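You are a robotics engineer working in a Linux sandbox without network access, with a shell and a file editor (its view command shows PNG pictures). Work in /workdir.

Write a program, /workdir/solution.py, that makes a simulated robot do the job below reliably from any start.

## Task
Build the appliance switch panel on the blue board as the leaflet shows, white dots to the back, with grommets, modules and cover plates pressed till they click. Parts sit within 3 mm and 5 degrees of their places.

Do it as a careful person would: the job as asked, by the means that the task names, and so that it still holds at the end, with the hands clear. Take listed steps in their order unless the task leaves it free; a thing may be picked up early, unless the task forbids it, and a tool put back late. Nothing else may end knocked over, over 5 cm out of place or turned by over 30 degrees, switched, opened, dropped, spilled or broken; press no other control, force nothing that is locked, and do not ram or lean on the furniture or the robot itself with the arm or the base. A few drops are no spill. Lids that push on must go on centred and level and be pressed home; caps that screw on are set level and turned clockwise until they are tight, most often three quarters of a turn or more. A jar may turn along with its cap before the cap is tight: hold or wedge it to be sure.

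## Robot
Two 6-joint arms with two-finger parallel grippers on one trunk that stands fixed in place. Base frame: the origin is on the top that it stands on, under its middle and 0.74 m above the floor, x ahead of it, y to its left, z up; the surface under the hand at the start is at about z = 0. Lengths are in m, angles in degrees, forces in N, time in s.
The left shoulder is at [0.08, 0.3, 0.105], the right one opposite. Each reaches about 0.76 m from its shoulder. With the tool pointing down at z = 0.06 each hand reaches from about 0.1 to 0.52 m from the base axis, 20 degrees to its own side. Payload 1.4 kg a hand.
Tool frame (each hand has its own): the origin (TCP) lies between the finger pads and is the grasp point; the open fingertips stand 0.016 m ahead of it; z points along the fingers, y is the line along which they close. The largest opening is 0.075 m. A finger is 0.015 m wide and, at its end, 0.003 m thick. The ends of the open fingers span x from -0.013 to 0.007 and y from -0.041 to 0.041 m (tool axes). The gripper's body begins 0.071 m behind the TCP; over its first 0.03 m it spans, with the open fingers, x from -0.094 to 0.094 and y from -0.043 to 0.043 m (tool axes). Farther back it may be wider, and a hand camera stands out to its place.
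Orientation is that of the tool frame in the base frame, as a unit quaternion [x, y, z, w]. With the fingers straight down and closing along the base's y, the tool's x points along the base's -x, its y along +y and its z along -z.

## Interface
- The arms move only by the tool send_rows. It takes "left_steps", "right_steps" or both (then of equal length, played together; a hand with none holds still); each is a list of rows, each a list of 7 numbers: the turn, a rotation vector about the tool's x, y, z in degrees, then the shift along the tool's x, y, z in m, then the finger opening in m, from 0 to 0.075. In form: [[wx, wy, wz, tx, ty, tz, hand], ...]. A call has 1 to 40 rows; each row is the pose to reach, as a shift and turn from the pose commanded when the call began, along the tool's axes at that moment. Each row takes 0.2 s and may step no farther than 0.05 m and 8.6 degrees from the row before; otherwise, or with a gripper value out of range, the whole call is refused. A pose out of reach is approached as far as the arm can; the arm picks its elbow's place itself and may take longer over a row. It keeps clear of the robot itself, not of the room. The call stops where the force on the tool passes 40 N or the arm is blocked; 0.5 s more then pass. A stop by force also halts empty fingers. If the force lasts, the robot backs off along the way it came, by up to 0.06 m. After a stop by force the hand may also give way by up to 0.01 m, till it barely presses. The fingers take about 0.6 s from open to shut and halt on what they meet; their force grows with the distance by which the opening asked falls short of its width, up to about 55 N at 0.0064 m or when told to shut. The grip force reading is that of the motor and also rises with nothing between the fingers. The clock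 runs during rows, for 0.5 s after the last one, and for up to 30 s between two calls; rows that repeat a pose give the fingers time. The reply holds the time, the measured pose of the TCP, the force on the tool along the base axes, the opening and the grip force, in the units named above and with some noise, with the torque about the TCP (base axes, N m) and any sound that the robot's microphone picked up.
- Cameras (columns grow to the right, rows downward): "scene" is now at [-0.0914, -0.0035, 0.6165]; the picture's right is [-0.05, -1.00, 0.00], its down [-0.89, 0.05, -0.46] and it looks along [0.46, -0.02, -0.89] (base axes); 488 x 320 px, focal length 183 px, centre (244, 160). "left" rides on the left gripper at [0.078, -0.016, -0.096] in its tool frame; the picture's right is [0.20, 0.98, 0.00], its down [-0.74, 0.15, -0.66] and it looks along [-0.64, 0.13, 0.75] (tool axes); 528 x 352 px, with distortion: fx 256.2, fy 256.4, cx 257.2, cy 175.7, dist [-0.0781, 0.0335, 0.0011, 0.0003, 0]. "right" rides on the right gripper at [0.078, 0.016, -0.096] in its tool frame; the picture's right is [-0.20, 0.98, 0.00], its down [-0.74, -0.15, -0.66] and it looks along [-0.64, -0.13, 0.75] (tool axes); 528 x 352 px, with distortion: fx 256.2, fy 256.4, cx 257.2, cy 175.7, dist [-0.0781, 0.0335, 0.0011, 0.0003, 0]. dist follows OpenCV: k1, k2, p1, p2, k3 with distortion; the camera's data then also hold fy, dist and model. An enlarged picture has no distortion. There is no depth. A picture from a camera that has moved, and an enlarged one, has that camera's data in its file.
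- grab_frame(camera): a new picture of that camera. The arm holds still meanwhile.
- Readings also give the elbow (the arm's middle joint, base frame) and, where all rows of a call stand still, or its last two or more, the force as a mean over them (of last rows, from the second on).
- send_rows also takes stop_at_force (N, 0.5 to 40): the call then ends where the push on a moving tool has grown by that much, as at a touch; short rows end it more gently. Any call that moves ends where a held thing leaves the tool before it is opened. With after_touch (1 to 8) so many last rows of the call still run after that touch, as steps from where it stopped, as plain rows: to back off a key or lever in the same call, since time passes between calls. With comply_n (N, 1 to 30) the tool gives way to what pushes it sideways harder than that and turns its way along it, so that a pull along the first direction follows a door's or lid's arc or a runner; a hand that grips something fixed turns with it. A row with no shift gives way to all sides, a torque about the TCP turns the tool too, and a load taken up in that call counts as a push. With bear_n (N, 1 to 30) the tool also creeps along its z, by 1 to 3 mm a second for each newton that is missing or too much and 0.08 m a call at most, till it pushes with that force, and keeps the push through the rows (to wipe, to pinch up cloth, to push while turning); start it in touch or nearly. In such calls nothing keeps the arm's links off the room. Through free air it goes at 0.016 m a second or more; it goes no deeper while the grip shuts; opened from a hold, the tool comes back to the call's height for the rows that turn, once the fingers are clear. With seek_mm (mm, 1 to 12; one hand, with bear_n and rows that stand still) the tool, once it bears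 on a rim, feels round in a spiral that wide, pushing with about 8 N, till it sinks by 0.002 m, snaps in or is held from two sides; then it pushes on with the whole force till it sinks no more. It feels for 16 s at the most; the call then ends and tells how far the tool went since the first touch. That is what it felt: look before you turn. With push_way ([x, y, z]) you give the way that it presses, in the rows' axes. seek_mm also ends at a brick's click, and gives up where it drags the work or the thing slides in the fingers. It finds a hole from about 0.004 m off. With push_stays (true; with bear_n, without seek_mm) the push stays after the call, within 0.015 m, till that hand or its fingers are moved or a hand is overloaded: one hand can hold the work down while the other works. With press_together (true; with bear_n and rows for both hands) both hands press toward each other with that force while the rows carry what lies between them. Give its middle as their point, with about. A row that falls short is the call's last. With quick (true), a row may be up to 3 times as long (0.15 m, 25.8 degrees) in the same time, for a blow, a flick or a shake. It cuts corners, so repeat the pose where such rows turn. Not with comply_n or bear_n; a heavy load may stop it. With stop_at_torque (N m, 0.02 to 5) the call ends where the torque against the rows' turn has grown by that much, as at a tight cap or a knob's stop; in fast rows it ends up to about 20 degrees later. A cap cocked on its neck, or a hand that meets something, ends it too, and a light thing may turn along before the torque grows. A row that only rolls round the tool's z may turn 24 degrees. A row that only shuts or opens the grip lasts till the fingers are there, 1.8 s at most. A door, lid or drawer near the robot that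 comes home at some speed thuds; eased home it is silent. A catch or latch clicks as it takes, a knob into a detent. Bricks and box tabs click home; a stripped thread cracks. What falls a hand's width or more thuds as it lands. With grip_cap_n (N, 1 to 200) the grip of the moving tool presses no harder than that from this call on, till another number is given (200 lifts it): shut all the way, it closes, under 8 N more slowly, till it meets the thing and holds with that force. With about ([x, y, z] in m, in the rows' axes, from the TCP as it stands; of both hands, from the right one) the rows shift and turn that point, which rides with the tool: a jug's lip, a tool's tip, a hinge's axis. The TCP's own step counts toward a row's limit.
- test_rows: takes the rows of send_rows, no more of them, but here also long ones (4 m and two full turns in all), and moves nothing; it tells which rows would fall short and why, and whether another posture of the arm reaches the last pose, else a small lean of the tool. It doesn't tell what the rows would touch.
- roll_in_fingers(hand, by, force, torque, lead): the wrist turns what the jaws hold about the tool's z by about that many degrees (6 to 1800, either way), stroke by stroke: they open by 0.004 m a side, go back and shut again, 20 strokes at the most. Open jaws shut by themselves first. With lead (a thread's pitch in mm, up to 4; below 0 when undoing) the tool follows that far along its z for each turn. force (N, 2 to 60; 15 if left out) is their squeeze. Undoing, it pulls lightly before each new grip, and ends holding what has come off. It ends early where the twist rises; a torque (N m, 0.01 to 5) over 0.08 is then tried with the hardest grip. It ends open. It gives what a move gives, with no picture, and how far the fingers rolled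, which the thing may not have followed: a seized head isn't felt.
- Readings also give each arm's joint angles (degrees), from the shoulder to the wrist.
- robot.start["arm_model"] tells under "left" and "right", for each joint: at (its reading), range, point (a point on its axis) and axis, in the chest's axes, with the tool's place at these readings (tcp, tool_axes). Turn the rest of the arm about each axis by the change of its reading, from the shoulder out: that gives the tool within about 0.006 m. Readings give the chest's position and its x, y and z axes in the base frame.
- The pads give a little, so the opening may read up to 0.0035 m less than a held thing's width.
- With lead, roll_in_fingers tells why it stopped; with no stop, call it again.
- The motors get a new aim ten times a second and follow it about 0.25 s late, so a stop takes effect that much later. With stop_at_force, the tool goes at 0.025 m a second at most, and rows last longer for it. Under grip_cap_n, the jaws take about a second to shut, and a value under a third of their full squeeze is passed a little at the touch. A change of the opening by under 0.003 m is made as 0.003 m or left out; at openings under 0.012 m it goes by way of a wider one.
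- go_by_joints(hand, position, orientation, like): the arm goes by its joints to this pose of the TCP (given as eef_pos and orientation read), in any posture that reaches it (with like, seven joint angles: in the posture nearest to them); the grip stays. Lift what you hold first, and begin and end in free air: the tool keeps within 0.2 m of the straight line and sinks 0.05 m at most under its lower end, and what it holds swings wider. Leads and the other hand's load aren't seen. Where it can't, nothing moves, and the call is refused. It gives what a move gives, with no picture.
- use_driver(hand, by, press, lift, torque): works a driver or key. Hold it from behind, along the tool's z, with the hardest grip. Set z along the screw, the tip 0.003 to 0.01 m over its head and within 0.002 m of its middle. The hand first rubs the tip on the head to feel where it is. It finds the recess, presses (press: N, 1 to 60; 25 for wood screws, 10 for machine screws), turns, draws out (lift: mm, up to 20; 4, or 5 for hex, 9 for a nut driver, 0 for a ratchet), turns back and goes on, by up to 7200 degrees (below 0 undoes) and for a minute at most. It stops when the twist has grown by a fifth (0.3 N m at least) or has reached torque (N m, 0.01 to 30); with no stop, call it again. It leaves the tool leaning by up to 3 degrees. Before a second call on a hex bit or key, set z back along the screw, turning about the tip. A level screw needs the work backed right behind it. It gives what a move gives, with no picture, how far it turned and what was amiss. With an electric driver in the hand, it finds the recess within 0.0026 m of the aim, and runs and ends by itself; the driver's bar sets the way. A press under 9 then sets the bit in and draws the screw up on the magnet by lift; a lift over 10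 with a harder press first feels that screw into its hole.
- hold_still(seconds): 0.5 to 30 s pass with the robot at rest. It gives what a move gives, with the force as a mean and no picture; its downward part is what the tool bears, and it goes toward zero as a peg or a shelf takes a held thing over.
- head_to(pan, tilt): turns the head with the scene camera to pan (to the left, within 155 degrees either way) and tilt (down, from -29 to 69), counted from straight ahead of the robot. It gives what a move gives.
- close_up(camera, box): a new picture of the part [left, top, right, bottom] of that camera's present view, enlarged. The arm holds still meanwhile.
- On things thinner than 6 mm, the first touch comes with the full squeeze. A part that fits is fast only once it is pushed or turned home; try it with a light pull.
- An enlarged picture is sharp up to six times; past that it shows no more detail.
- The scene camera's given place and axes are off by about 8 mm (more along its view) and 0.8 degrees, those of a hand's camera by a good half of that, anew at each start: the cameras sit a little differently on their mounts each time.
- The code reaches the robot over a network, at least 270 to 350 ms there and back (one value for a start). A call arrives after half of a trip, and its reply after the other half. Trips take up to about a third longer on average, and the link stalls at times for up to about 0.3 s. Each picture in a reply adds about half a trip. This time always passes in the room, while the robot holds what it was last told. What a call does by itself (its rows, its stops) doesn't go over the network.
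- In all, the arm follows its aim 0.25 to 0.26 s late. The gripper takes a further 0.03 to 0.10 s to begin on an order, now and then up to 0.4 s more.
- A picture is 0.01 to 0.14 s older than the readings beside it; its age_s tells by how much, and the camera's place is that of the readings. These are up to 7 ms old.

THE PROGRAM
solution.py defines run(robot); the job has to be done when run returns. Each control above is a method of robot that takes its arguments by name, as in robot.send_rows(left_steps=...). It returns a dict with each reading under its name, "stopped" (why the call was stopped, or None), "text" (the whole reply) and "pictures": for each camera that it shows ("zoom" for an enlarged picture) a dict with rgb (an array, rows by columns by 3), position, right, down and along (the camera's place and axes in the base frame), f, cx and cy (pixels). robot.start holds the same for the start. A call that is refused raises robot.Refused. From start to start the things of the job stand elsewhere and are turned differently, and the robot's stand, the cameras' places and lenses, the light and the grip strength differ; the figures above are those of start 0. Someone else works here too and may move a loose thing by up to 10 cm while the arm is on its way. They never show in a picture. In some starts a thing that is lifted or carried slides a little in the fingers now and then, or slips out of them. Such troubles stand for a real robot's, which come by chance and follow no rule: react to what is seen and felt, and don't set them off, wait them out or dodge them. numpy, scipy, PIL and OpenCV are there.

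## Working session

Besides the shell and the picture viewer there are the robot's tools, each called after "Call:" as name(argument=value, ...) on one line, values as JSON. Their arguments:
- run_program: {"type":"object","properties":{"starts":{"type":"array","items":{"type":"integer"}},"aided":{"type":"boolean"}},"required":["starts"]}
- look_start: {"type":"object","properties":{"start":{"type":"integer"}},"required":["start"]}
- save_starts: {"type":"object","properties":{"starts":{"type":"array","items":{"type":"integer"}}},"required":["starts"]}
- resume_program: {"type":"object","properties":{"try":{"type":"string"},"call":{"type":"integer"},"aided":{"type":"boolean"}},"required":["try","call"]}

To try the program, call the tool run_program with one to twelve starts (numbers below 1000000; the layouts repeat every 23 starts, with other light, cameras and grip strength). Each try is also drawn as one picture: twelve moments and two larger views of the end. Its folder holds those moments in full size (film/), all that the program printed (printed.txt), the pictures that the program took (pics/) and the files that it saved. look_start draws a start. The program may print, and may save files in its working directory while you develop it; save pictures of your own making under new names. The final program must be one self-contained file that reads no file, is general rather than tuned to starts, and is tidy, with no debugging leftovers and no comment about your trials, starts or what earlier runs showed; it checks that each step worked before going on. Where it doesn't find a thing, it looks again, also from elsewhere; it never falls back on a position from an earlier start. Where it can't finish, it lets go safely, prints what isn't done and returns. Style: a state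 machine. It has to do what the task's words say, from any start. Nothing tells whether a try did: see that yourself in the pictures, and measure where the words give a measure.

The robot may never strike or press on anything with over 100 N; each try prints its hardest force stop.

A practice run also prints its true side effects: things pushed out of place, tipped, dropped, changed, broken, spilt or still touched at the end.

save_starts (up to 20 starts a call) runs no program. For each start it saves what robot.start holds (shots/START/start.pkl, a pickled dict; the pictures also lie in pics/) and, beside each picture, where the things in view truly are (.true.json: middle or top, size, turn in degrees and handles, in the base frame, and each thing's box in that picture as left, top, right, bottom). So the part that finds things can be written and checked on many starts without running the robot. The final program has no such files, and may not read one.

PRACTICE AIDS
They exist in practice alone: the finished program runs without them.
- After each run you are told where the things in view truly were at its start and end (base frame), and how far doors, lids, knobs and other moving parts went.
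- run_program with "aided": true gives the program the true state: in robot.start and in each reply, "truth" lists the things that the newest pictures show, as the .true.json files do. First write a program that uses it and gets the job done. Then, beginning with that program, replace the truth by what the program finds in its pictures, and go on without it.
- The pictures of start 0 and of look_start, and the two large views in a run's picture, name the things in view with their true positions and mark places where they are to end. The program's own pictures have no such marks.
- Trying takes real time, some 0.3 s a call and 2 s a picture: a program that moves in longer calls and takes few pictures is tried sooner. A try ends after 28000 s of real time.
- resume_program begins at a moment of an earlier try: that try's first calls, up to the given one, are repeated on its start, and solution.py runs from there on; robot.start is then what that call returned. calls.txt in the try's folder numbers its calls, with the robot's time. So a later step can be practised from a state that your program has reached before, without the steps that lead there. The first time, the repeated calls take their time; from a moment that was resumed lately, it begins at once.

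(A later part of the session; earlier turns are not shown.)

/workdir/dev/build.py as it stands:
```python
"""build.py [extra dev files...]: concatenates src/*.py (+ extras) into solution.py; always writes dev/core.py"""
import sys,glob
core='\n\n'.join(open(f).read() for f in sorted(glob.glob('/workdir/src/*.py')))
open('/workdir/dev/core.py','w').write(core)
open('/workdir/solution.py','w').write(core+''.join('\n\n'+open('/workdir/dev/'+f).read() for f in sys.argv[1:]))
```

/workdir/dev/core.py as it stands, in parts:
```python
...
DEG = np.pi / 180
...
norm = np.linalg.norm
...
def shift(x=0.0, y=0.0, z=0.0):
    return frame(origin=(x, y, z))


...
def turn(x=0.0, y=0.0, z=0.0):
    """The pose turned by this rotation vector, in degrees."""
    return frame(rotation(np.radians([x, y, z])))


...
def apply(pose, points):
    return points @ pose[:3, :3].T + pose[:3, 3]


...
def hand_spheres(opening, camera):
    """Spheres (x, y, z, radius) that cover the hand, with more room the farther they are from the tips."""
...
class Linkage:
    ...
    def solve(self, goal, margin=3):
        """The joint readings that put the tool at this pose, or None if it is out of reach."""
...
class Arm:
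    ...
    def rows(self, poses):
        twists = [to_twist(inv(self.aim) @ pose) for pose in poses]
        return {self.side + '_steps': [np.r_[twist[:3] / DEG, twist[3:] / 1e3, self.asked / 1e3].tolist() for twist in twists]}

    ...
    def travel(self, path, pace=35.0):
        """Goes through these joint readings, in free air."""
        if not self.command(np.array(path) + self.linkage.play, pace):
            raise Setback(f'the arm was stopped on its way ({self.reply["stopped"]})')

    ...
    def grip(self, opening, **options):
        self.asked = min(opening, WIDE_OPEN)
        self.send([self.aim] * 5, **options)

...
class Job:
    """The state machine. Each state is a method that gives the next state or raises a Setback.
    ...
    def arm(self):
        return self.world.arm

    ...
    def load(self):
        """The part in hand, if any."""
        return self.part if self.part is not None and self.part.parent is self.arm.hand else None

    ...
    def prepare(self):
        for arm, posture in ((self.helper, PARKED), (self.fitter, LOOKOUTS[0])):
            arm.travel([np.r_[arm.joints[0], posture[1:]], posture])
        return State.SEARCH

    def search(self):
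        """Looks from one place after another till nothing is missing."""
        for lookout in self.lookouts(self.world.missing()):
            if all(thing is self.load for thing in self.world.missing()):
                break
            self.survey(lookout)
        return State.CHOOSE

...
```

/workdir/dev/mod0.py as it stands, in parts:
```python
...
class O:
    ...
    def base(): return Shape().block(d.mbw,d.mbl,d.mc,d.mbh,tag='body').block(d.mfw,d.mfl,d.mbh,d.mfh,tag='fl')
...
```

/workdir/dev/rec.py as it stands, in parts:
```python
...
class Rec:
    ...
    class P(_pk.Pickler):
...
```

```bash
cd /workdir && cat > dev/selfan.py <<'E'
from dbg import *
import re
O=pickle.load(open(sys.argv[1]+'/self.pkl','rb'))
st=pickle.load(open('/workdir/shots/0/start.pkl','rb'))
class R: start=st
J=Job(R); L=J.fitter.linkage; mount=J.fitter.mount
for b,z,roll,poses,t in O:
    m=re.search(r'\(row (\d+): (.*?); short by ([\d.]+) m and ([\d.]+)',t)
    if not m: print(z,roll,t[:80]); continue
    i=int(m[1])-1; P=poses[i]; q=L.solve(P,margin=-1)
    print(z,roll,'r',round(norm(P[:2,3]-L.base[:2])+1e3*float(m[3])),m[2][:30],m[3],m[4],'cam',(apply(P,mount[:3,3])-L.base).round(),None if q is None else np.degrees(q).round())
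E
cd dev && python3 selfan.py ../runs/023_start0
```

```text
10 -115 r 140 the arm would meet the robot's 0.005 0.0 cam [183.  63. 106.] [-19. -31. 153.  57.  90.  96.]
10 -105 r 133 the arm would meet the robot's 0.003 0.0 cam [166.  71. 106.] [-20. -30. 153.  57.  90.  85.]
10 -90 r 128 the arm would meet the robot's 0.008 0.0 cam [136.  78. 106.] [-20. -29. 153.  57.  90.  70.]
10 -75 r 125 the arm would meet the robot's 0.005 0.0 cam [116.  79. 106.] [-18. -26. 151.  55.  90.  57.]
10 -60 r 115 the arm would meet the robot's 0.005 0.0 cam [ 85.  76. 106.] [-16. -27. 151.  55.  90.  44.]
10 -45 r 96 the arm would meet the robot's 0.006 0.0 cam [ 47.  67. 106.] [-14. -30. 153.  57.  90.  31.]
10 -30 r 112 the arm would meet the robot's 0.007 0.0 cam [ 46.  53. 106.] [ -9. -24. 150.  54.  90.  21.]
10 0 r 166 the arm would meet the robot's 0.006 0.0 cam [ 82.  16. 106.] [ -0.  -9. 140.  49.  90.  -0.]
10 30 r 158 the arm would meet the robot's 0.003 0.0 cam [ 79. -25. 106.] [  7. -11. 142.  49.  90. -24.]
10 45 r 131 the arm would meet the robot's 0.006 0.0 cam [ 58. -43. 106.] [ 11. -20. 148.  52.  90. -34.]
10 60 r 112 the arm would meet the robot's 0.007 0.0 cam [ 52. -59. 106.] [ 17. -28. 152.  56.  90. -43.]
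10 75 r 121 the arm would meet the robot's 0.006 0.0 cam [ 79. -71. 106.] [ 19. -28. 152.  56.  90. -56.]
10 90 r 123 the arm would meet the robot's 0.003 0.0 cam [104. -78. 106.] [ 20. -29. 153.  57.  90. -70.]
10 105 r 295 joint 6 at its end (1 is at th 0.035 121.0 cam [264. -79. 106.] [ 10.   2. 130.  48.  90. -95.]
10 115 r 293 joint 6 at its end (1 is at th 0.033 110.0 cam [278. -77. 106.] [   9.    0.  131.   48.   90. -106.]
25 -115 r 146 the arm would meet the robot's 0.006 0.0 cam [188.  63. 121.] [-18. -31. 150.  61.  90.  97.]
25 -105 r 138 the arm would meet the robot's 0.008 0.0 cam [166.  71. 121.] [-20. -31. 150.  61.  90.  85.]
25 -90 r 132 the arm would meet the robot's 0.007 0.0 cam [141.  78. 121.] [-19. -29. 149.  60.  90.  71.]
25 -75 r 130 the arm would meet the robot's 0.005 0.0 cam [121.  79. 121.] [-17. -26. 148.  59.  90.  58.]
25 -60 r 120 the arm would meet the robot's 0.005 0.0 cam [ 90.  76. 121.] [-16. -27. 148.  59.  90.  44.]
25 -45 r 102 the arm would meet the robot's 0.007 0.0 cam [ 52.  67. 121.] [-14. -30. 150.  61.  90.  31.]
25 -30 r 88 the arm would meet the robot's 0.003 0.0 cam [ 26.  53. 121.] [-10. -32. 150.  61.  90.  20.]
25 0 r 163 the arm would meet the robot's 0.008 0.0 cam [ 77.  16. 121.] [ -0. -12. 138.  53.  90.  -0.]
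25 30 r 156 the arm would meet the robot's 0.006 0.0 cam [ 74. -25. 121.] [  7. -14. 140.  54.  90. -23.]
25 45 r 122 the arm would meet the robot's 0.007 0.0 cam [ 48. -43. 121.] [ 12. -25. 147.  58.  90. -33.]
25 60 r 120 the arm would meet the robot's 0.005 0.0 cam [ 62. -59. 121.] [ 16. -27. 148.  59.  90. -44.]
25 75 r 128 the arm would meet the robot's 0.003 0.0 cam [ 89. -71. 121.] [ 17. -26. 148.  59.  90. -58.]
25 90 r 129 the arm would meet the robot's 0.004 0.0 cam [109. -78. 121.] [ 19. -29. 149.  60.  90. -71.]
25 105 r 289 joint 6 at its end (1 is at th 0.029 121.0 cam [264. -79. 121.] [ 10.   1. 128.  52.  90. -95.]
25 115 r 287 joint 6 at its end (1 is at th 0.027 110.0 cam [278. -77. 121.] [   9.   -1.  129.   52.   90. -106.]
50 -115 r 146 the arm would meet the robot's 0.006 0.0 cam [188.  63. 146.] [-18. -32. 145.  68.  90.  97.]
50 -105 r 138 the arm would meet the robot's 0.008 0.0 cam [166.  71. 146.] [-20. -33. 145.  68.  90.  85.]
50 -90 r 132 the arm would meet the robot's 0.007 0.0 cam [141.  78. 146.] [-19. -31. 144.  67.  90.  71.]
50 -75 r 130 the arm would meet the robot's 0.005 0.0 cam [121.  79. 146.] [-17. -28. 143.  65.  90.  58.]
50 -60 r 120 the arm would meet the robot's 0.005 0.0 cam [ 90.  76. 146.] [-16. -28. 143.  66.  90.  44.]
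50 -45 r 103 the arm would meet the robot's 0.008 0.0 cam [ 52.  67. 146.] [-14. -32. 145.  67.  90.  31.]
50 -30 r 86 the arm would meet the robot's 0.006 0.0 cam [ 21.  53. 146.] [-11. -35. 146.  69.  90.  19.]
50 0 r 153 the arm would meet the robot's 0.003 0.0 cam [ 72.  16. 146.] [ -0. -15. 135.  60.  90.  -0.]
50 30 r 148 the arm would meet the robot's 0.003 0.0 cam [ 69. -25. 146.] [  7. -17. 136.  61.  90. -23.]
50 45 r 114 the arm would meet the robot's 0.004 0.0 cam [ 43. -43. 146.] [ 12. -28. 143.  65.  90. -33.]
50 60 r 122 the arm would meet the robot's 0.007 0.0 cam [ 62. -59. 146.] [ 16. -28. 143.  66.  90. -44.]
50 75 r 130 the arm would meet the robot's 0.005 0.0 cam [ 89. -71. 146.] [ 17. -28. 143.  65.  90. -58.]
50 90 r 130 the arm would meet the robot's 0.005 0.0 cam [109. -78. 146.] [ 19. -31. 144.  67.  90. -71.]
50 105 r 280 joint 6 at its end (1 is at th 0.02 121.0 cam [264. -79. 146.] [ 10.  -2. 124.  58.  90. -95.]
50 115 r 278 joint 6 at its end (1 is at th 0.018 110.0 cam [278. -77. 146.] [   9.   -3.  125.   58.   90. -106.]
80 -115 r 136 the arm would meet the robot's 0.006 0.0 cam [178.  63. 176.] [-20. -36. 139.  76.  90.  95.]
80 -105 r 127 the arm would meet the robot's 0.007 0.0 cam [156.  71. 176.] [-21. -36. 139.  77.  90.  84.]
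80 -90 r 121 the arm would meet the robot's 0.006 0.0 cam [131.  78. 176.] [-21. -34. 139.  76.  90.  69.]
80 -75 r 121 the arm would meet the robot's 0.006 0.0 cam [111.  79. 176.] [-19. -32. 138.  74.  90.  56.]
80 -60 r 114 the arm would meet the robot's 0.004 0.0 cam [ 85.  76. 176.] [-16. -31. 137.  74.  90.  44.]
80 -45 r 101 the arm would meet the robot's 0.006 0.0 cam [ 52.  67. 176.] [-14. -33. 138.  75.  90.  31.]
80 -30 r 86 the arm would meet the robot's 0.006 0.0 cam [ 21.  53. 176.] [-11. -35. 139.  76.  90.  19.]
80 0 r 126 the arm would meet the robot's 0.006 0.0 cam [ 42.  16. 176.] [ -0. -24. 134.  70.  90.  -0.]
80 30 r 121 the arm would meet the robot's 0.006 0.0 cam [ 39. -25. 176.] [  8. -26. 135.  71.  90. -22.]
80 45 r 102 the arm would meet the robot's 0.007 0.0 cam [ 28. -43. 176.] [ 14. -33. 138.  75.  90. -31.]
80 60 r 114 the arm would meet the robot's 0.004 0.0 cam [ 57. -59. 176.] [ 16. -31. 137.  74.  90. -44.]
80 75 r 120 the arm would meet the robot's 0.005 0.0 cam [ 79. -71. 176.] [ 19. -32. 138.  74.  90. -56.]
80 90 r 121 the arm would meet the robot's 0.006 0.0 cam [ 99. -78. 176.] [ 21. -34. 139.  76.  90. -69.]
80 105 r 268 joint 6 at its end (1 is at th 0.008 121.0 cam [264. -79. 176.] [ 10.  -3. 118.  65.  90. -95.]
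80 115 r 268 joint 6 at its end (1 is at th 0.008 110.0 cam [278. -77. 176.] [   9.   -5.  120.   65.   90. -106.]
110 -115 r 119 the arm would meet the robot's 0.004 0.0 cam [163.  63. 206.] [-23. -39. 134.  85.  90.  92.]
110 -105 r 116 the arm would meet the robot's 0.006 0.0 cam [146.  71. 206.] [-23. -38. 133.  85.  90.  82.]
110 -90 r 112 the arm would meet the robot's 0.007 0.0 cam [121.  78. 206.] [-23. -36. 133.  84.  90.  67.]
110 -75 r 112 the arm would meet the robot's 0.007 0.0 cam [101.  79. 206.] [-20. -34. 132.  82.  90.  55.]
110 -60 r 108 the arm would meet the robot's 0.003 0.0 cam [ 80.  76. 206.] [-17. -32. 131.  81.  90.  43.]
110 -45 r 99 the arm would meet the robot's 0.004 0.0 cam [ 52.  67. 206.] [-14. -32. 131.  81.  90.  31.]
110 -30 r 86 the arm would meet the robot's 0.006 0.0 cam [ 21.  53. 206.] [-11. -35. 132.  83.  90.  19.]
110 0 r 97 the arm would meet the robot's 0.007 0.0 cam [ 12.  16. 206.] [ -0. -31. 131.  81.  90.  -0.]
110 30 r 88 the arm would meet the robot's 0.003 0.0 cam [  9. -25. 206.] [ 10. -34. 132.  82.  90. -20.]
110 45 r 99 the arm would meet the robot's 0.004 0.0 cam [ 28. -43. 206.] [ 14. -32. 131.  81.  90. -31.]
110 60 r 107 the arm would meet the robot's 0.007 0.0 cam [ 47. -59. 206.] [ 17. -33. 131.  82.  90. -43.]
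110 75 r 111 the arm would meet the robot's 0.006 0.0 cam [ 69. -71. 206.] [ 20. -34. 132.  82.  90. -55.]
110 90 r 111 the arm would meet the robot's 0.006 0.0 cam [ 89. -78. 206.] [ 23. -36. 133.  84.  90. -67.]
110 105 r 264 joint 6 at its end (1 is at th 0.004 121.0 cam [264. -79. 206.] [ 10.  -4. 112.  72.  90. -95.]
110 115 r 264 joint 6 at its end (1 is at th 0.004 110.0 cam [278. -77. 206.] [   9.   -6.  114.   72.   90. -106.]
140 -115 r 141 joint 4 at its end (1 is at th 0.006 0.0 cam [183.  63. 236.] [-19. -33. 124.  89.  90.  96.]
140 -105 r 131 joint 4 at its end (1 is at th 0.006 0.0 cam [161.  71. 236.] [-21. -33. 125.  89.  90.  84.]
140 -90 r 120 joint 4 at its end (1 is at th 0.005 0.0 cam [131.  78. 236.] [-21. -33. 124.  88.  90.  69.]
140 -75 r 109 joint 4 at its end (1 is at th 0.004 0.0 cam [101.  79. 236.] [-20. -33. 124.  88.  90.  55.]
140 -60 r 101 joint 4 at its end (1 is at th 0.006 0.0 cam [ 70.  76. 236.] [-18. -33. 124.  89.  90.  42.]
140 -45 r 94 joint 4 at its end (1 is at th 0.004 0.0 cam [ 47.  67. 236.] [-14. -32. 124.  88.  90.  31.]
140 -30 r 89 joint 4 at its end (1 is at th 0.004 0.0 cam [ 26.  53. 236.] [-10. -32. 124.  88.  90.  20.]
140 0 r 85 joint 4 at its end (1 is at th 0.005 0.0 cam [  2.  16. 236.] [ -0. -33. 124.  88.  90.  -0.]
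140 30 r 88 joint 4 at its end (1 is at th 0.003 0.0 cam [  9. -25. 236.] [ 10. -32. 124.  88.  90. -20.]
140 45 r 93 the arm would meet the robot's 0.003 0.0 cam [ 23. -43. 236.] [ 14. -32. 124.  88.  90. -31.]
140 60 r 101 joint 4 at its end (1 is at th 0.006 0.0 cam [ 42. -59. 236.] [ 18. -33. 124.  88.  90. -42.]
140 75 r 110 joint 4 at its end (1 is at th 0.005 0.0 cam [ 69. -71. 236.] [ 20. -33. 124.  88.  90. -55.]
140 90 r 120 joint 4 at its end (1 is at th 0.005 0.0 cam [ 99. -78. 236.] [ 21. -33. 124.  88.  90. -69.]
140 105 r 275 joint 6 at its end (1 is at th 0.015 121.0 cam [264. -79. 236.] [ 10.  -4. 105.  79.  90. -95.]
140 115 r 274 joint 6 at its end (1 is at th 0.014 110.0 cam [278. -77. 236.] [   9.   -6.  107.   79.   90. -106.]
```

```bash
cd /workdir && cat > dev/selfmap.py <<'E'
def run(robot):
    import pickle
    J=Job(robot); J.prepare(); arm=J.fitter; L=arm.linkage
    arm.travel([np.radians([0,0,110,60,90,0])])
    out=[]
    rng=np.random.default_rng(0)
    def tool(r,bearing,z,roll,lean=0):
        return shift(*L.base)@turn(z=bearing)@shift(r,0,z)@turn(z=roll)@turn(y=180)@turn(y=-lean)
    for opening in (75,25):
      arm.grip(opening)
      for n in range(450):
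            bearing=rng.uniform(-70,80); z=rng.choice([rng.uniform(20,60),rng.uniform(20,170)]); roll=rng.uniform(-115,115); lean=rng.choice([0,rng.uniform(-30,36)])
            poses=[tool(260,bearing,100,roll/2),tool(240,bearing,z,roll,lean)]+[tool(r,bearing,z,roll,lean) for r in np.arange(230,40,-5)]
            try:
                r=robot.test_rows(**arm.rows(poses))
                out.append((bearing,z,roll,lean,opening,poses,r['text']))
            except robot.Refused as e: out.append((bearing,z,roll,lean,opening,poses,'REFUSED '+str(e)))
    pickle.dump(out,open('self.pkl','wb'))
E
python3 dev/build.py selfmap.py
```

```text
(no output)
```

Call:
run_program(starts=[0])

```text
start 0: the program ran to its end; ended at 348 s after 905 calls; force stops 0; side effects: none; picture: runs/024_start0/film.png
truly, at the start (base frame, m): blue mounting board middle [0.323, -0.138, 0.033], turned -93.0 degrees; grid yoke middle [0.131, 0.005, 0.004], turned -109.0 degrees; grid yoke middle [0.287, 0.116, 0.004], turned -114.0 degrees; brown fuse carrier middle [0.158, -0.27, 0.011], turned -90.0 degrees; black fuse carrier middle [0.151, -0.201, 0.011], turned -94.0 degrees; red fuse carrier middle [0.227, -0.284, 0.011], turned -89.0 degrees; brass cover plate middle [0.406, 0.078, 0.008], turned -84.0 degrees; cable grommet middle [0.5, -0.19, 0.008], turned -88.0 degrees; brass cover plate middle [0.496, 0.121, 0.008], turned -90.0 degrees; red switch module middle [0.401, -0.344, 0.019], turned -95.0 degrees; green switch module middle [0.293, -0.283, 0.019], turned -110.0 degrees; blue switch module middle [0.475, -0.418, 0.019], turned -118.0 degrees; yellow switch module middle [0.286, -0.397, 0.019], turned -88.0 degrees; grey blank module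 middle [0.405, -0.278, 0.018], turned -84.0 degrees; white fuse module middle [0.336, -0.347, 0.018], turned -92.0 degrees; white fuse module middle [0.373, -0.428, 0.018], turned -101.0 degrees
truly, at the end (base frame, m): blue mounting board middle [0.323, -0.138, 0.033], turned -93.0 degrees; grid yoke middle [0.131, 0.005, 0.004], turned -109.0 degrees; grid yoke middle [0.287, 0.116, 0.004], turned -114.0 degrees; brown fuse carrier middle [0.158, -0.27, 0.011], turned -90.0 degrees; black fuse carrier middle [0.151, -0.201, 0.011], turned -94.0 degrees; red fuse carrier middle [0.227, -0.284, 0.011], turned -89.0 degrees; brass cover plate middle [0.406, 0.078, 0.008], turned -84.0 degrees; cable grommet middle [0.5, -0.19, 0.008], turned -88.0 degrees; brass cover plate middle [0.496, 0.121, 0.008], turned -90.0 degrees; red switch module middle [0.401, -0.344, 0.019], turned -95.0 degrees; green switch module middle [0.293, -0.283, 0.019], turned -110.0 degrees; blue switch module middle [0.475, -0.418, 0.019], turned -118.0 degrees; yellow switch module middle [0.286, -0.397, 0.019], turned -88.0 degrees; grey blank module middle [0.405, -0.278, 0.018], turned -84.0 degrees; white fuse module middle [0.336, -0.347, 0.018], turned -92.0 degrees; white fuse module middle [0.373, -0.428, 0.018], turned -101.0 degrees
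```

```bash
cd /workdir && cat > dev/selfan.py <<'E'
from dbg import *
import re
from scipy.optimize import least_squares
O=pickle.load(open('../runs/024_start0/self.pkl','rb'))
st=pickle.load(open('/workdir/shots/0/start.pkl','rb'))
class R: start=st
J=Job(R); L=J.fitter.linkage; mount=J.fitter.mount
D=[]
for b,z,roll,lean,op,poses,t in O:
    m=re.search(r'\(row (\d+): (.*?); short by ([\d.]+) m and ([\d.]+)',t)
    if not m or 'body' not in m[2] or int(m[1])<4 or float(m[4])>1: continue
    P=poses[int(m[1])-1]; u=np.r_[np.cos(b*DEG),np.sin(b*DEG),0]; P=shift(*(u*1e3*float(m[3])))@P
    q=L.solve(P,margin=-1)
    if q is None: continue
    D.append((b,z,roll,lean,op,P,q,norm(P[:2,3]-L.base[:2])))
print(len(D),len(O))
pickle.dump(D,open('selfD.pkl','wb'))
# present model
for b,z,roll,lean,op,P,q,r in sorted(D,key=lambda d:d[2])[::12]:
    S=hand_spheres(op,mount); pts=apply(P,S[:,:3])-L.base
    d=np.hypot(np.hypot(pts[:,0],pts[:,1])-0,np.maximum(pts[:,2]-130,0))-S[:,3]; k=d.argmin()
    print('b%4.0f z%4.0f roll%5.0f lean%4.0f op%d r%4.0f'%(b,z,roll,lean,op,r),np.degrees(q).round(),'%.0f'%d[k],S[k].round(),pts[k].round())
E
cd dev && python3 selfan.py
```

```text
735 900
b -63 z 107 roll -115 lean -18 op25 r  99 [-118.  -37.  138.   87.   75.   59.] 46 [-24. -45. -85.  22.] [ -6. -45. 181.]
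b  31 z  29 roll -108 lean   0 op75 r 140 [ 12. -30. 148.  61.  90.  90.] 58 [-36. -68. -66.   7.] [61. 21. 95.]
b  13 z  52 roll -103 lean   0 op25 r 111 [-10. -38. 146.  71.  90.  80.] 42 [-24. -45. -85.  22.] [ 63.   1. 137.]
b  12 z  25 roll  -98 lean  11 op25 r 113 [  6. -36. 151.  66. 101.  91.] 45 [-24. -45. -85.  22.] [ 66.  12. 113.]
b -43 z  29 roll  -95 lean  -4 op75 r 147 [-65. -23. 146.  59.  86.  74.] 71 [-15. -68. -66.   7.] [ 47. -63.  94.]
b -33 z  50 roll  -93 lean   0 op75 r 132 [-52. -30. 144.  66.  90.  74.] 57 [-15. -68. -66.   7.] [ 46. -44. 116.]
b  17 z  26 roll  -88 lean  13 op25 r 114 [ 15. -36. 150.  65. 103.  86.] 47 [-24. -45. -85.  22.] [ 68.  15. 115.]
b -32 z 117 roll  -85 lean   0 op75 r 110 [-53. -34. 130.  84.  90.  64.] 55 [  6. -59. -44.   4.] [ 43. -26. 161.]
b -55 z  56 roll  -81 lean -26 op25 r 116 [-95. -10. 140.  71.  73.  38.] 67 [  0. -45. -85.  22.] [  8. -89. 132.]
b  31 z 114 roll  -76 lean -20 op75 r 107 [ -5. -20. 130.  86.  77.  38.] 58 [  6. -55. -33.   3.] [ 57.  12. 147.]
b -28 z  51 roll  -74 lean   0 op75 r 129 [-44. -27. 142.  65.  90.  57.] 56 [  6. -68. -66.   7.] [ 48. -41. 117.]
b -67 z  49 roll  -70 lean  30 op25 r 119 [-45. -37. 147.  71. 120.  92.] 45 [  0. -45. -85.  22.] [ 47. -48. 123.]
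b -37 z  38 roll  -69 lean  27 op75 r 140 [-21. -32. 147.  62. 117.  84.] 57 [  6. -68. -66.   7.] [ 56. -31.  93.]
b -33 z 114 roll  -66 lean   0 op75 r 110 [-51. -31. 130.  82.  90.  49.] 59 [  6. -59. -44.   4.] [ 35. -45. 158.]
b -28 z  93 roll  -62 lean   0 op25 r  91 [-47. -36. 136.  79.  90.  43.] 51 [  0. -45. -85.  22.] [ 36. -42. 178.]
b -18 z  80 roll  -59 lean   0 op25 r  96 [-36. -34. 139.  75.  90.  41.] 49 [  0. -45. -85.  22.] [ 47. -40. 165.]
b  78 z  48 roll  -56 lean  33 op25 r 135 [100. -39. 149.  63. 122.  77.] 51 [  0. -45. -85.  22.] [  3.  73. 120.]
b -69 z  35 roll  -52 lean  16 op75 r 154 [-67. -29. 146.  53. 103.  52.] 81 [  6. -68. -66.   7.] [ 10. -88.  96.]
b  67 z  39 roll  -47 lean  21 op75 r 129 [ 73. -40. 149.  58. 107.  52.] 54 [  0. -45. -85.  22.] [ 37.  66. 119.]
b -56 z  51 roll  -45 lean   0 op25 r 107 [-69. -29. 143.  66.  90.  32.] 60 [  0. -45. -85.  22.] [ 16. -80. 136.]
b  29 z  25 roll  -39 lean   0 op75 r  94 [ 16. -30. 149.  60.  90.  27.] 52 [  0. -45. -85.  22.] [ 74.   1. 110.]
b -37 z  25 roll  -36 lean   0 op25 r  90 [-48. -31. 150.  61.  90.  25.] 47 [  89.   19. -110.   27.] [ 64.  37. 135.]
b  48 z  59 roll  -33 lean   0 op25 r  90 [ 37. -32. 143.  70.  90.  22.] 52 [  89.   19. -110.   27.] [-31.  62. 169.]
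b -58 z  21 roll  -30 lean -13 op75 r 127 [-69.  -6. 138.  59.  86.  18.] 70 [  89.   19. -110.   27.] [ 84. -44. 147.]
b  73 z  21 roll  -27 lean   0 op75 r 112 [ 65. -23. 147.  56.  90.  20.] 44 [  89.   19. -110.   27.] [-43.  56. 131.]
b   1 z 123 roll  -22 lean   3 op25 r  81 [ -5. -37. 129.  84.  91.  16.] 68 [  6. -23. -17.   1.] [ 66. -17. 139.]
b -61 z  23 roll  -19 lean   0 op75 r 125 [-66. -19. 144.  55.  90.  14.] 40 [  89.   19. -110.   27.] [ 65. -18. 133.]
b  68 z  21 roll  -16 lean   0 op25 r 132 [ 64. -17. 143.  54.  90.  12.] 40 [  89.   19. -110.   27.] [-20.  64. 131.]
b -33 z  30 roll  -14 lean  18 op25 r 170 [-32. -29. 147.  44.  95.  14.] 48 [  89.   19. -110.   27.] [ 75.   7. 106.]
b -39 z 101 roll  -11 lean  -1 op25 r  78 [-43. -34. 134.  81.  90.   7.] 63 [  89.   19. -110.   27.] [ 18.  30. 213.]
b  10 z  70 roll   -6 lean   0 op25 r 125 [  8. -22. 135.  67.  90.   5.] 42 [  89.   19. -110.   27.] [ 33.  35. 180.]
b  46 z  69 roll   -2 lean   0 op25 r 134 [ 46. -20. 134.  66.  90.   1.] 43 [  89.   19. -110.   27.] [ 16.  48. 179.]
b -50 z  25 roll    4 lean  10 op75 r 188 [-49. -15. 140.  45.  89.  -4.] 53 [  89.   19. -110.   27.] [ 59. -53. 116.]
b  -3 z  26 roll    7 lean -23 op75 r 119 [ -0.   5. 132.  66.  91.  -3.] 59 [  89.   19. -110.   27.] [ 79.   9. 162.]
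b -63 z  31 roll   12 lean   0 op75 r 164 [-60. -10. 136.  54.  90. -10.] 47 [  89.   19. -110.   27.] [ 33. -65. 141.]
b  27 z  34 roll   16 lean   0 op25 r 161 [ 30. -11. 136.  56.  90. -13.] 45 [  89.   19. -110.   27.] [ 66.  25. 144.]
b  -5 z  33 roll   18 lean   6 op25 r 171 [ -2. -15. 138.  51.  88. -16.] 44 [  89.   19. -110.   27.] [ 69. -19. 133.]
b -58 z  27 roll   20 lean   0 op25 r 162 [-53. -11. 137.  53.  90. -16.] 46 [  89.   19. -110.   27.] [ 27. -68. 137.]
b -25 z  53 roll   23 lean   0 op25 r 152 [-20. -15. 134.  61.  90. -18.] 45 [  89.   19. -110.   27.] [ 50. -41. 163.]
b -49 z  21 roll   26 lean  -9 op75 r 147 [-40.  -5. 136.  57.  93. -18.] 50 [  89.   19. -110.   27.] [ 38. -65. 143.]
b  10 z 132 roll   31 lean   0 op75 r  86 [ 20. -33. 126.  86.  90. -20.] 67 [ 6. 43.  0.  1.] [ 52.  44. 132.]
b -43 z  51 roll   34 lean -17 op75 r 116 [-28.  -7. 134.  69.  95. -18.] 55 [  89.   19. -110.   27.] [ 35. -51. 182.]
b -27 z  52 roll   37 lean   0 op75 r 134 [-18. -21. 138.  63.  90. -28.] 44 [  89.   19. -110.   27.] [ 28. -57. 162.]
b -48 z  38 roll   40 lean  -4 op75 r 131 [-36. -17. 140.  61.  92. -28.] 45 [  89.   19. -110.   27.] [ 11. -67. 155.]
b  77 z  20 roll   42 lean   0 op25 r 138 [ 87. -18. 144.  54.  90. -32.] 48 [  89.   19. -110.   27.] [ 58.  48. 130.]
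b -69 z  52 roll   45 lean   0 op25 r 112 [-57. -27. 142.  65.  90. -33.] 42 [  89.   19. -110.   27.] [-34. -52. 162.]
b  -9 z 123 roll   49 lean   6 op75 r 100 [  1. -36. 129.  83.  86. -39.] 63 [  6.  55. -33.   3.] [ 57.  20. 155.]
b  -7 z  54 roll   51 lean   0 op25 r 100 [  8. -31. 143.  68.  90. -36.] 47 [  89.   19. -110.   27.] [ 22. -61. 164.]
b -61 z  33 roll   58 lean   0 op75 r 120 [-47. -26. 145.  60.  90. -43.] 60 [  6.  68. -66.   7.] [ 56. -36.  99.]
b  18 z  31 roll   63 lean  21 op25 r 116 [ 10. -40. 151.  62.  70. -70.] 41 [  0.  45. -85.  22.] [ 61.  14. 110.]
b   2 z  51 roll   69 lean -16 op25 r  96 [ 35. -20. 143.  70.  99. -35.] 51 [  0.  45. -85.  22.] [ 61.  41. 133.]
b  59 z  38 roll   73 lean -21 op75 r 148 [ 87.  -4. 136.  63. 105. -42.] 89 [  6.  68. -66.   7.] [ 13.  95. 102.]
b  56 z  60 roll   74 lean   1 op25 r 112 [ 74. -33. 142.  70.  89. -57.] 49 [  0.  45. -85.  22.] [ 29.  63. 145.]
b  43 z  37 roll   78 lean   0 op75 r 134 [ 60. -26. 144.  61.  90. -61.] 59 [  6.  68. -66.   7.] [ 42.  52. 103.]
b  53 z  25 roll   81 lean   0 op25 r 124 [ 71. -28. 149.  59.  90. -63.] 58 [  0.  45. -85.  22.] [ 43.  67. 110.]
b  59 z 129 roll   84 lean   0 op75 r 107 [ 80. -34. 127.  87.  90. -62.] 59 [  6.  55. -33.   3.] [ 27.  45. 162.]
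b -69 z  48 roll   88 lean   0 op75 r 147 [-52. -25. 142.  63.  90. -72.] 71 [  6.  68. -66.   7.] [ 25. -74. 114.]
b  72 z  88 roll   94 lean   0 op25 r  93 [ 98. -40. 139.  81.  90. -68.] 43 [  0.  45. -85.  22.] [ 18.  45. 173.]
b -38 z  81 roll  100 lean   0 op25 r  98 [-12. -40. 141.  80.  90. -74.] 42 [-24.  45. -85.  22.] [ 49. -18. 166.]
b  45 z  35 roll  104 lean -21 op75 r 171 [ 78. -13. 144.  56. 109. -70.] 90 [-15.  68. -66.   7.] [54. 81. 91.]
b -36 z  48 roll  109 lean   0 op75 r 140 [-17. -31. 145.  66.  90. -90.] 58 [-36.  68. -66.   7.] [ 59. -27. 114.]
b -49 z  28 roll  113 lean -24 op75 r 133 [ -1. -21. 152.  59. 112. -63.] 48 [-36.  68. -66.   7.] [ 52. -16.  73.]
```

```bash
cd /workdir && cat > dev/selfan2.py <<'E'
from dbg import *
from scipy.optimize import least_squares
D=pickle.load(open('selfD.pkl','rb'))
st=pickle.load(open('/workdir/shots/0/start.pkl','rb'))
class R: start=st
J=Job(R); L=J.fitter.linkage; mount=J.fitter.mount
# in the frame turned by joint 1
T=np.array([turn(z=-d[6][0]/DEG)@shift(*-L.base)@d[5] for d in D]); op=np.array([d[4] for d in D]); Q=np.array([d[6] for d in D])
def seg(p,a,b):
    t=np.clip(((p-a)*(b-a)).sum(-1)/((b-a)**2).sum(-1),0,1); return norm(p-a-t[...,None]*(b-a),axis=-1)
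def model(x,detail=False):
    cam=x[0:4]; side=x[4:9]; side2=x[9:14]; body=x[14:]
    out=[]
    S=[(np.tile(cam[:3],(len(op),1)),cam[3])]
    for s in (side,side2):
        for k in(-1,1): S.append((np.c_[s[0]+0*op,k*(s[1]+s[4]*op),s[2]+0*op],s[3]))
    for p,r in S:
        w=np.einsum('nij,nj->ni',T[:,:3,:3],p)+T[:,:3,3]
        out.append(seg(w,np.array([body[0],0,0]),np.array([body[0],0,body[1]]))-r-45)
    out=np.array(out)
    return (out.min(0),out.argmin(0)) if detail else out.min(0)
x0=np.r_[89,19,-110,27, 0,45,-85,22,0.1, 0,30,-66,10,.5, 5,130]
r=least_squares(model,x0,loss='soft_l1',f_scale=2); print(r.x.round(1)); e,k=model(r.x,True); print(np.percentile(e,[0,1,5,25,50,75,95,99,100]),np.bincount(k))
for i in np.argsort(-np.abs(e))[:25]: print(np.round(D[i][:5]),round(D[i][7]),np.degrees(Q[i]).round(),e[i].round(),k[i])
E
cd dev && python3 selfan2.py
```

```text
[ 57.3  14.6 -95.6   0.7 -17.3   6.8 -74.4  -2.1   0.4 -12.1  -9.4 -18.5  -7.2   0.5  57.7 126.9]
[-22.16  -8.85  -7.12  -2.51  -0.13   3.12  20.36  29.08  44.04] [245 210 151  80  49]
[ 73.  52. -41. -26.  25.] 126 [ 54.   3. 129.  72.  81.  20.] 44.0 0
[ 59.  38.  73. -21.  75.] 148 [ 87.  -4. 136.  63. 105. -42.] 33.0 2
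[71. 42. 61.  0. 75.] 155 [ 83. -18. 139.  59.  90. -49.] 33.0 2
[ 45.  35. 104. -21.  75.] 171 [ 78. -13. 144.  56. 109. -70.] 31.0 2
[ 79.  28. -54.   0.  25.] 133 [ 67. -21. 144.  57.  90.  41.] 30.0 1
[ 61.  32.  75. -21.  25.] 127 [ 94.  -8. 141.  63. 104. -40.] 30.0 0
[ 67.  40. -68. -20.  25.] 122 [ 38.  -9. 140.  66.  78.  36.] 30.0 1
[ 61.  39.  96. -22.  75.] 164 [ 94. -10. 141.  60. 109. -60.] 29.0 2
[70. 28. 74. -7. 25.] 135 [ 92. -19. 144.  59.  95. -52.] 29.0 2
[ 66.  36. -63. -28.  75.] 130 [ 37.   2. 135.  67.  75.  30.] 28.0 3
[-52.  35. -38. -14.  75.] 128 [-67.  -7. 136.  63.  85.  23.] 27.0 0
[-57.  47. -37. -28.  25.] 107 [-76.   2. 133.  72.  82.  16.] 27.0 0
[ 40.  21.  96. -27.  25.] 135 [ 83.  -8. 147.  58. 112. -50.] 27.0 2
[ 76.  23. -85.   0.  75.] 164 [ 61. -18. 143.  55.  90.  70.] 27.0 1
[76. 37. 79. -1. 75.] 160 [ 91. -19. 140.  58.  91. -64.] 26.0 2
[ 60.  33.  51. -20.  75.] 143 [ 81.   1. 133.  64. 100. -29.] 26.0 0
[ 73.  25. -67.   0.  25.] 133 [ 58. -23. 146.  57.  90.  52.] 25.0 1
[61. 34. 69. -4. 75.] 150 [ 77. -17. 141.  58.  93. -52.] 25.0 2
[-50.  33. -36. -14.  75.] 125 [-64.  -7. 137.  63.  85.  21.] 24.0 0
[ 56.  50.  74. -18.  75.] 142 [ 84. -10. 137.  66. 103. -44.] 24.0 2
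[ 60. 101.   6.   0.  25.] 112 [ 62. -26. 130.  76.  90.  -4.] 24.0 0
[ 71.  20. -70.   0.  25.] 133 [ 56. -23. 147.  56.  90.  55.] 24.0 1
[66. 21. 86.  0. 75.] 161 [ 81. -18. 144.  54.  90. -71.] 24.0 2
[ 73.  28. -76.   0.  25.] 135 [ 57. -24. 146.  58.  90.  59.] 24.0 1
[-69.  35. -52.  16.  75.] 154 [-67. -29. 146.  53. 103.  52.] 23.0 1
```

```bash
cd /workdir && cat > dev/selfan2.py <<'E'
from dbg import *
from scipy.optimize import least_squares
D=pickle.load(open('selfD.pkl','rb'))
st=pickle.load(open('/workdir/shots/0/start.pkl','rb'))
class R: start=st
J=Job(R); L=J.fitter.linkage; mount=J.fitter.mount
T=np.array([shift(*-L.base)@d[5] for d in D]); op=np.array([d[4] for d in D]); Q=np.array([d[6] for d in D])
def seg(p,a,b):
    t=np.clip(((p-a)*(b-a)).sum(-1)/((b-a)**2).sum(-1),0,1); return norm(p-a-t[...,None]*(b-a),axis=-1)
def box(p,c,h):
    d=np.abs(p-c)-h; return norm(np.maximum(d,0),axis=1)+np.minimum(d.max(1),0)
u=np.c_[np.cos(Q[:,0]),np.sin(Q[:,0]),0*op]
def model(x,detail=False):
    cam=x[0:4]; side=x[4:9]; side2=x[9:14]; body=x[14:]
    out=[]
    S=[(np.tile(cam[:3],(len(op),1)),cam[3])]
    for s in (side,side2):
        for k in(-1,1): S.append((np.c_[s[0]+0*op,k*(s[1]+s[4]*op),s[2]+0*op],s[3]))
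    for p,r in S:
        w=np.einsum('nij,nj->ni',T[:,:3,:3],p)+T[:,:3,3]
        out.append(seg(w,u*body[0],u*body[0]+[0,0,body[1]])-r-45)
        out.append(box(w,np.array([body[2],0,0]),np.array([50,body[3],body[4]]))-r)
    out=np.array(out)
    return (out.min(0),out.argmin(0)) if detail else out.min(0)
best=None; rng=np.random.default_rng(0)
for t in range(12):
    x0=np.r_[89,19,-110,27, 0,45,-85,22,0.1, 0,30,-66,10,.5, 15,130,-10,80,70]; x0=x0*(1+.2*rng.normal(size=len(x0))*(t>0))
    r=least_squares(model,x0,loss='soft_l1',f_scale=2,max_nfev=60)
    if best is None or r.cost<best.cost: best=r
r=best
print(r.x.round(1)); e,k=model(r.x,True); print(np.percentile(e,[0,1,5,25,50,75,95,99,100]),np.bincount(k))
for i in np.argsort(-np.abs(e))[:15]: print(np.round(D[i][:5]),round(D[i][7]),np.degrees(Q[i]).round(),e[i].round(),k[i])
E
cd dev && python3 selfan2.py
```

```text
[ 66.3  16.8 -98.7   3.   -2.4  31.8 -22.5  -8.4  -0.9 -14.8  43.3 -68.7   6.6  -1.1  46.7 128.7  13.6 126.9  84.7]
[-18.28 -10.    -6.82  -2.1   -0.07   2.16   8.75  14.22  23.06] [196   4  51  68  42  47 154   9 148  16]
[ 60. 101.   6.   0.  25.] 112 [ 62. -26. 130.  76.  90.  -4.] 23.0 0
[ 26. 104.  14.   0.  75.] 104 [ 31. -28. 131.  78.  90. -10.] 23.0 2
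[49. 91. 22. -7. 25.] 103 [ 58. -22. 132.  77.  92. -14.] 21.0 0
[  0. 104.  -0.   0.  25.] 101 [  0. -29. 131.  78.  90.   0.] 21.0 2
[  0.  33. -41. -20.  75.] 70 [-23. -14. 145.  68.  84.  16.] -18.0 4
[-24. 124.   7.   0.  75.] 87 [-22. -32. 128.  84.  90.  -5.] 17.0 2
[-63.  72. -23.   2.  75.] 125 [-68. -25. 136.  67.  91.  17.] 16.0 0
[ 12. 112.  15.   0.  75.] 96 [ 17. -30. 130.  80.  90. -10.] 16.0 2
[ 18. 119.   7.   0.  25.] 94 [ 20. -30. 128.  82.  90.  -5.] 14.0 4
[69. 68. 46.  0. 75.] 145 [ 80. -20. 134.  66.  90. -36.] 14.0 3
[77. 68. 40.  0. 75.] 143 [ 86. -20. 134.  66.  90. -31.] 14.0 3
[-65.  89.  23. -19.  75.] 93 [-53. -12. 130.  81.  94. -11.] 14.0 2
[ 11.  23. 109.  22.  75.] 141 [   4.  -21.  145.   67.   71. -119.] 13.0 6
[32. 54.  4. 29. 75.] 213 [ 31. -30. 145.  37.  88.  -4.] 13.0 0
[ 19.  59.   5. -25.  75.] 102 [ 22.  -1. 131.  75.  91.  -2.] 13.0 0
```

View /workdir/runs/024_start0/film.png

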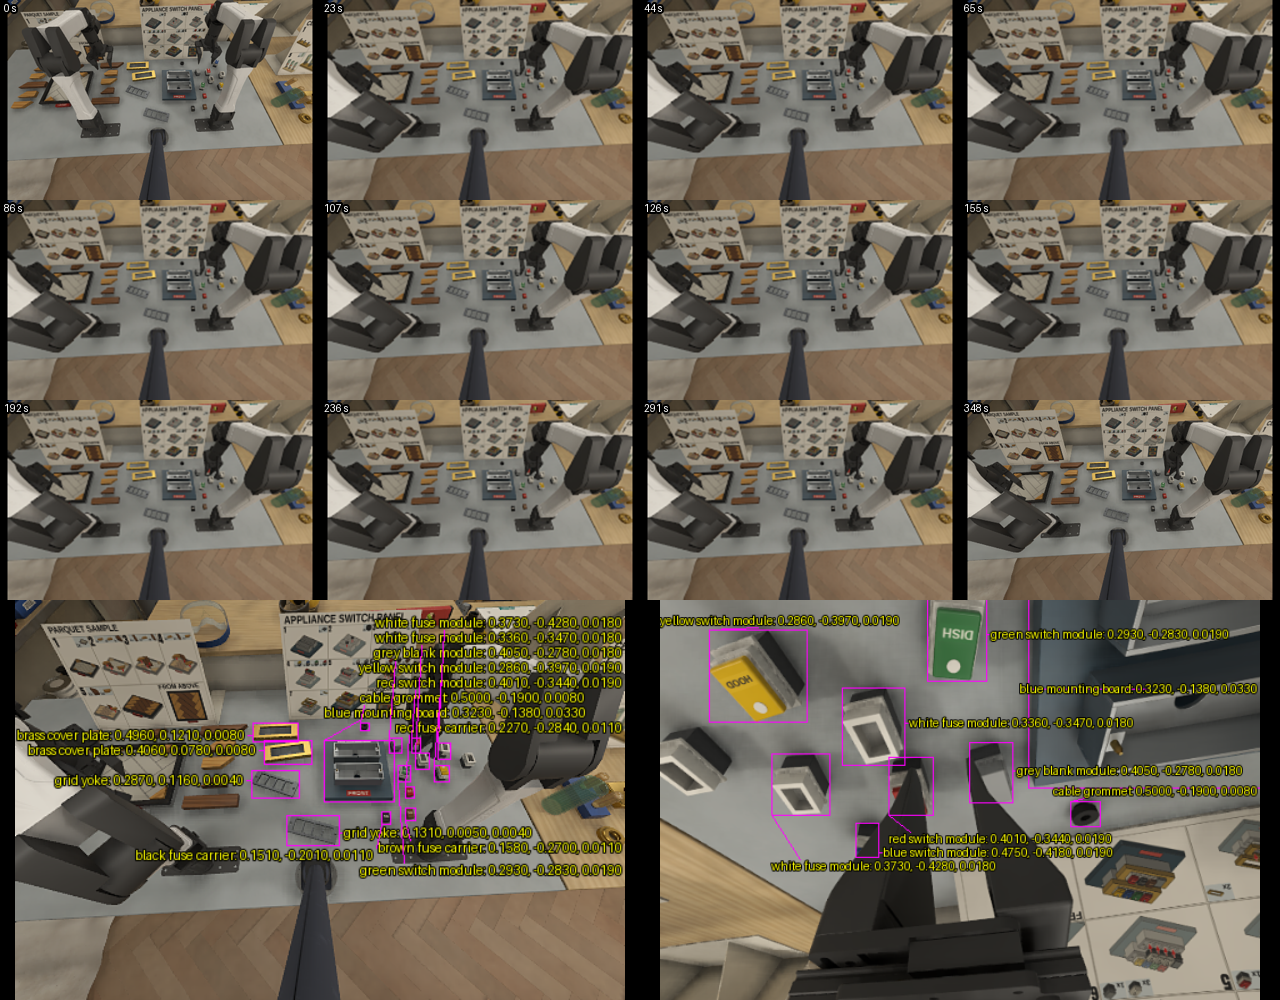

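```bash
cd /workdir && python3 - <<'E'
import pickle,glob,collections
C=collections.Counter()
for f in sorted(glob.glob('runs/0[12]*/log.pkl')):
    try: st,L=pickle.load(open(f,'rb'))
    except Exception as e: continue
    for x in L:
        r=x[2]
        if r.get('heard'): C[x[0],str(r['heard'])[:70]]+=1
for k,v in C.most_common(): print(v,k)
st,L=pickle.load(open('runs/022_start1/log.pkl','rb'))
for x in L:
    if x[0]=='close_up': print({k:v for k,v in x[2].items() if k!='pictures'}); break
print({k:v for k,v in L[100][2].items() if k!='pictures'})
E
cd dev; python3 brief.py 022:1 0 560; cat truth.py
```

```text
 0:pre 2:sea
44 black grommet at [ 213. -393. -0.] c(o24 x0.3 z-0.6 r1) 54:ali... 64:ins (-0.2 -0.2 1.3) SNAP F29 (-0.3 0.1 -1.5)
81 black grommet at [ 437. -281. 0.] c(o26 x-0.1 z0.2 r0) 96:ali... 101:ins (-0.5 -0.1 1.2) SNAP F15 (-0.1 0.8 -0.5)
112 steel yoke at [163. 60. -0.] c(o49 x-0.1 z-0.6 r0) 123:ali... 130:ins (-0.2 -0.3 0.3) F2 (-0.3 -0.4 0.2)
141 steel yoke at [285. 62. 0.] c(o49 x-0.2 z0.5 r0) 153:ali.... 163:ins (-0.4 0.4 0.1) F4 (-0.4 0.5 0.1)
172 red switch at [ 394. -339. 0.] side 180 c(o35 x-0.7 z0.3 r0) 184:ali... 189:ins (0.1 0.1 1.1) SNAP F18 (-0.0 -0.6 -0.8)
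206 green switch at [ 228. -220. 0.] c(o35 x0.7 z0.3 r1) 218:ali... 226:ins (-0.1 0.2 1.4) SNAP F27 (-0.2 0.1 0.4)
245 blue switch at [ 460. -330. 0.] c(o39 x0.1 z0.3 r2) 263:ali... 269:ins (-0.2 0.6 0.7) SNAP F12 (0.3 0.6 -0.5)
284 yellow switch at [ 306. -383. -0.] c(o35 x0.5 z0.9 r1) 300:ali... 305:ins (-0.2 0.1 1.2) SNAP F28 (-0.6 -0.8 0.2)
327 grey blank at [ 374. -291. -0.] c(o35 x-0.8 z0.6 r0) 341:ali... 349:ins (-0.1 -0.0 1.3) SNAP F20 (0.6 -0.1 -0.1)
367 white fuse at [ 309. -292. 0.] c(o35 x0.2 z0.3 r0) 380:ali... 389:ins (0.2 -0.1 1.5) SNAP F17 (0.6 -0.1 -0.1)
404 white fuse at [ 385. -396. 0.] c(o35 x-1.0 z0.1 r0) 422:ali.... 433:ins (-0.0 0.3 1.4) SNAP F30 (-0.0 0.1 -0.2)
456 white fuse at [ 364. -482. -0.] side 180 c(o35 x0.5 z1.3 r1) 470:ali... 475:ins (0.1 -0.3 2.1) SNAP F15 (-0.3 -0.5 0.6)
490 brown carrier at [ 143. -396. -0.] side 180 lean 10 c(o28 x-0.2 z0.0 r1) 503:ali... 511:ins (0.6 -0.6 0.3) F2 (0.0 0.2 0.3)
521 black carrier at [ 149. -175. 0.] lean 10 c(o28 x-0.9 z0.3 r1) 534:ali..... 552:ins (-0.6 -0.0 -0.2) F2 (-0.4 0.3 -0.2)
from core import *
def kind_of(n):
    for k,w in((BOARD,'mounting board'),(YOKE,'grid yoke'),(SWITCH,'switch module'),(CARRIER,'fuse carrier'),(FUSE,'fuse module'),(BLANK,'blank module'),(GROMMET,'cable grommet'),(COVER,'brass cover')):
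        if w in n: return k
def all_truth(st,L):
    th={}
    for r in [st]+[l[2] for l in L]:
        for t in r.get('truth') or []:
            k=kind_of(t['name'])
            if k: th[(t['name'],tuple(t['centre'][:2]))]=(k,t['name'].split()[0],shift(t['centre'][0]*1e3,t['centre'][1]*1e3)@turn(z=t['yaw']))
    return list(th.values())Traceback (most recent call last):
  File "<stdin>", line 8, in <module>
AttributeError: 'numpy.ndarray' object has no attribute 'get'
```

```bash
cd /workdir && python3 - <<'E'
import pickle,glob,collections
C=collections.Counter()
for f in sorted(glob.glob('runs/02*/log.pkl')+glob.glob('runs/01[6-9]*/log.pkl')):
    try: st,L=pickle.load(open(f,'rb'))
    except Exception as e: continue
    for x in L:
        r=x[2]
        if isinstance(r,dict) and r.get('heard'): C[x[0],str(r['heard'])[:70]]+=1
for k,v in C.most_common(): print(v,k)
st,L=pickle.load(open('runs/022_start1/log.pkl','rb'))
for x in L:
    if x[0]=='close_up': print({k:v for k,v in x[2].items() if k!='pictures'}); break
print({k:v for k,v in L[100][2].items() if k!='pictures'})
print({k:v for k,v in L[101][2].items() if k!='pictures'})
E
```

```text
29 ('send_rows', 'snap')
2 ('send_rows', 'thud')
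1 ('send_rows', 'pop')
1 ('send_rows', 'pop, pop')
{'stopped': None, 'text': '1.65 times; it has an f, cx and cy of its own', '1.65 times; it has an f, cx and cy of its own': ''}
{'stopped': None, 'text': '2.48 times; it has an f, cx and cy of its own', '2.48 times; it has an f, cx and cy of its own': ''}
{'stopped': None, 'text': "clock: 176.6\nleft_eef_pos: [0.1752, 0.4379, 0.1989]\nleft_orientation: [-0.412, 0.885, 0.093, 0.195]\nleft_contact_force: [-0.4, 0.6, 0.3]\nleft_wrist_torque: [0.03, 0.01, 0.03]\nleft_opening: 0.075\nleft_grip_force: 0.0\nleft_joint angles: [-50.0, -30.1, 0.0, 110.0, 75.1, 90.2, -0.1]\nleft_elbow: [-0.0121, 0.2139, 0.3332]\nright_eef_pos: [0.3304, -0.1535, 0.0428]\nright_orientation: [0.709, -0.704, -0.016, 0.011]\nright_contact_force: [-0.8, -0.4, -0.1]\nright_wrist_torque: [-0.01, 0.03, -0.03]\nright_opening: 0.0258\nright_grip_force: 26.2\nright_joint angles: [34.4, 16.8, 0.0, 104.1, 60.7, 88.4, -56.1]\nright_elbow: [0.14, -0.2449, 0.358]\nright joints allow a turn about the tool's z of: [180.0, -60.0]\nchest position: [0.0, 0.0001, 0.1051]\nchest axes: [[1.0, 0.0, 0.0], [0.0, 1.0, 0.0], [0.0, 0.0, 1.0]]\nhead pan, tilt: [-22.5, 62.7]", 'clock': 176.6, 'left_eef_pos': [0.1752, 0.4379, 0.1989], 'left_orientation': [-0.412, 0.885, 0.093, 0.195], 'left_contact_force': [-0.4, 0.6, 0.3], 'left_wrist_torque': [0.03, 0.01, 0.03], 'left_opening': 0.075, 'left_grip_force': 0.0, 'left_joint angles': [-50.0, -30.1, 0.0, 110.0, 75.1, 90.2, -0.1], 'left_elbow': [-0.0121, 0.2139, 0.3332], 'right_eef_pos': [0.3304, -0.1535, 0.0428], 'right_orientation': [0.709, -0.704, -0.016, 0.011], 'right_contact_force': [-0.8, -0.4, -0.1], 'right_wrist_torque': [-0.01, 0.03, -0.03], 'right_opening': 0.0258, 'right_grip_force': 26.2, 'right_joint angles': [34.4, 16.8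, 0.0, 104.1, 60.7, 88.4, -56.1], 'right_elbow': [0.14, -0.2449, 0.358], "right joints allow a turn about the tool's z of": [180.0, -60.0], 'chest position': [0.0, 0.0001, 0.1051], 'chest axes': [[1.0, 0.0, 0.0], [0.0, 1.0, 0.0], [0.0, 0.0, 1.0]], 'head pan, tilt': [-22.5, 62.7]}
```

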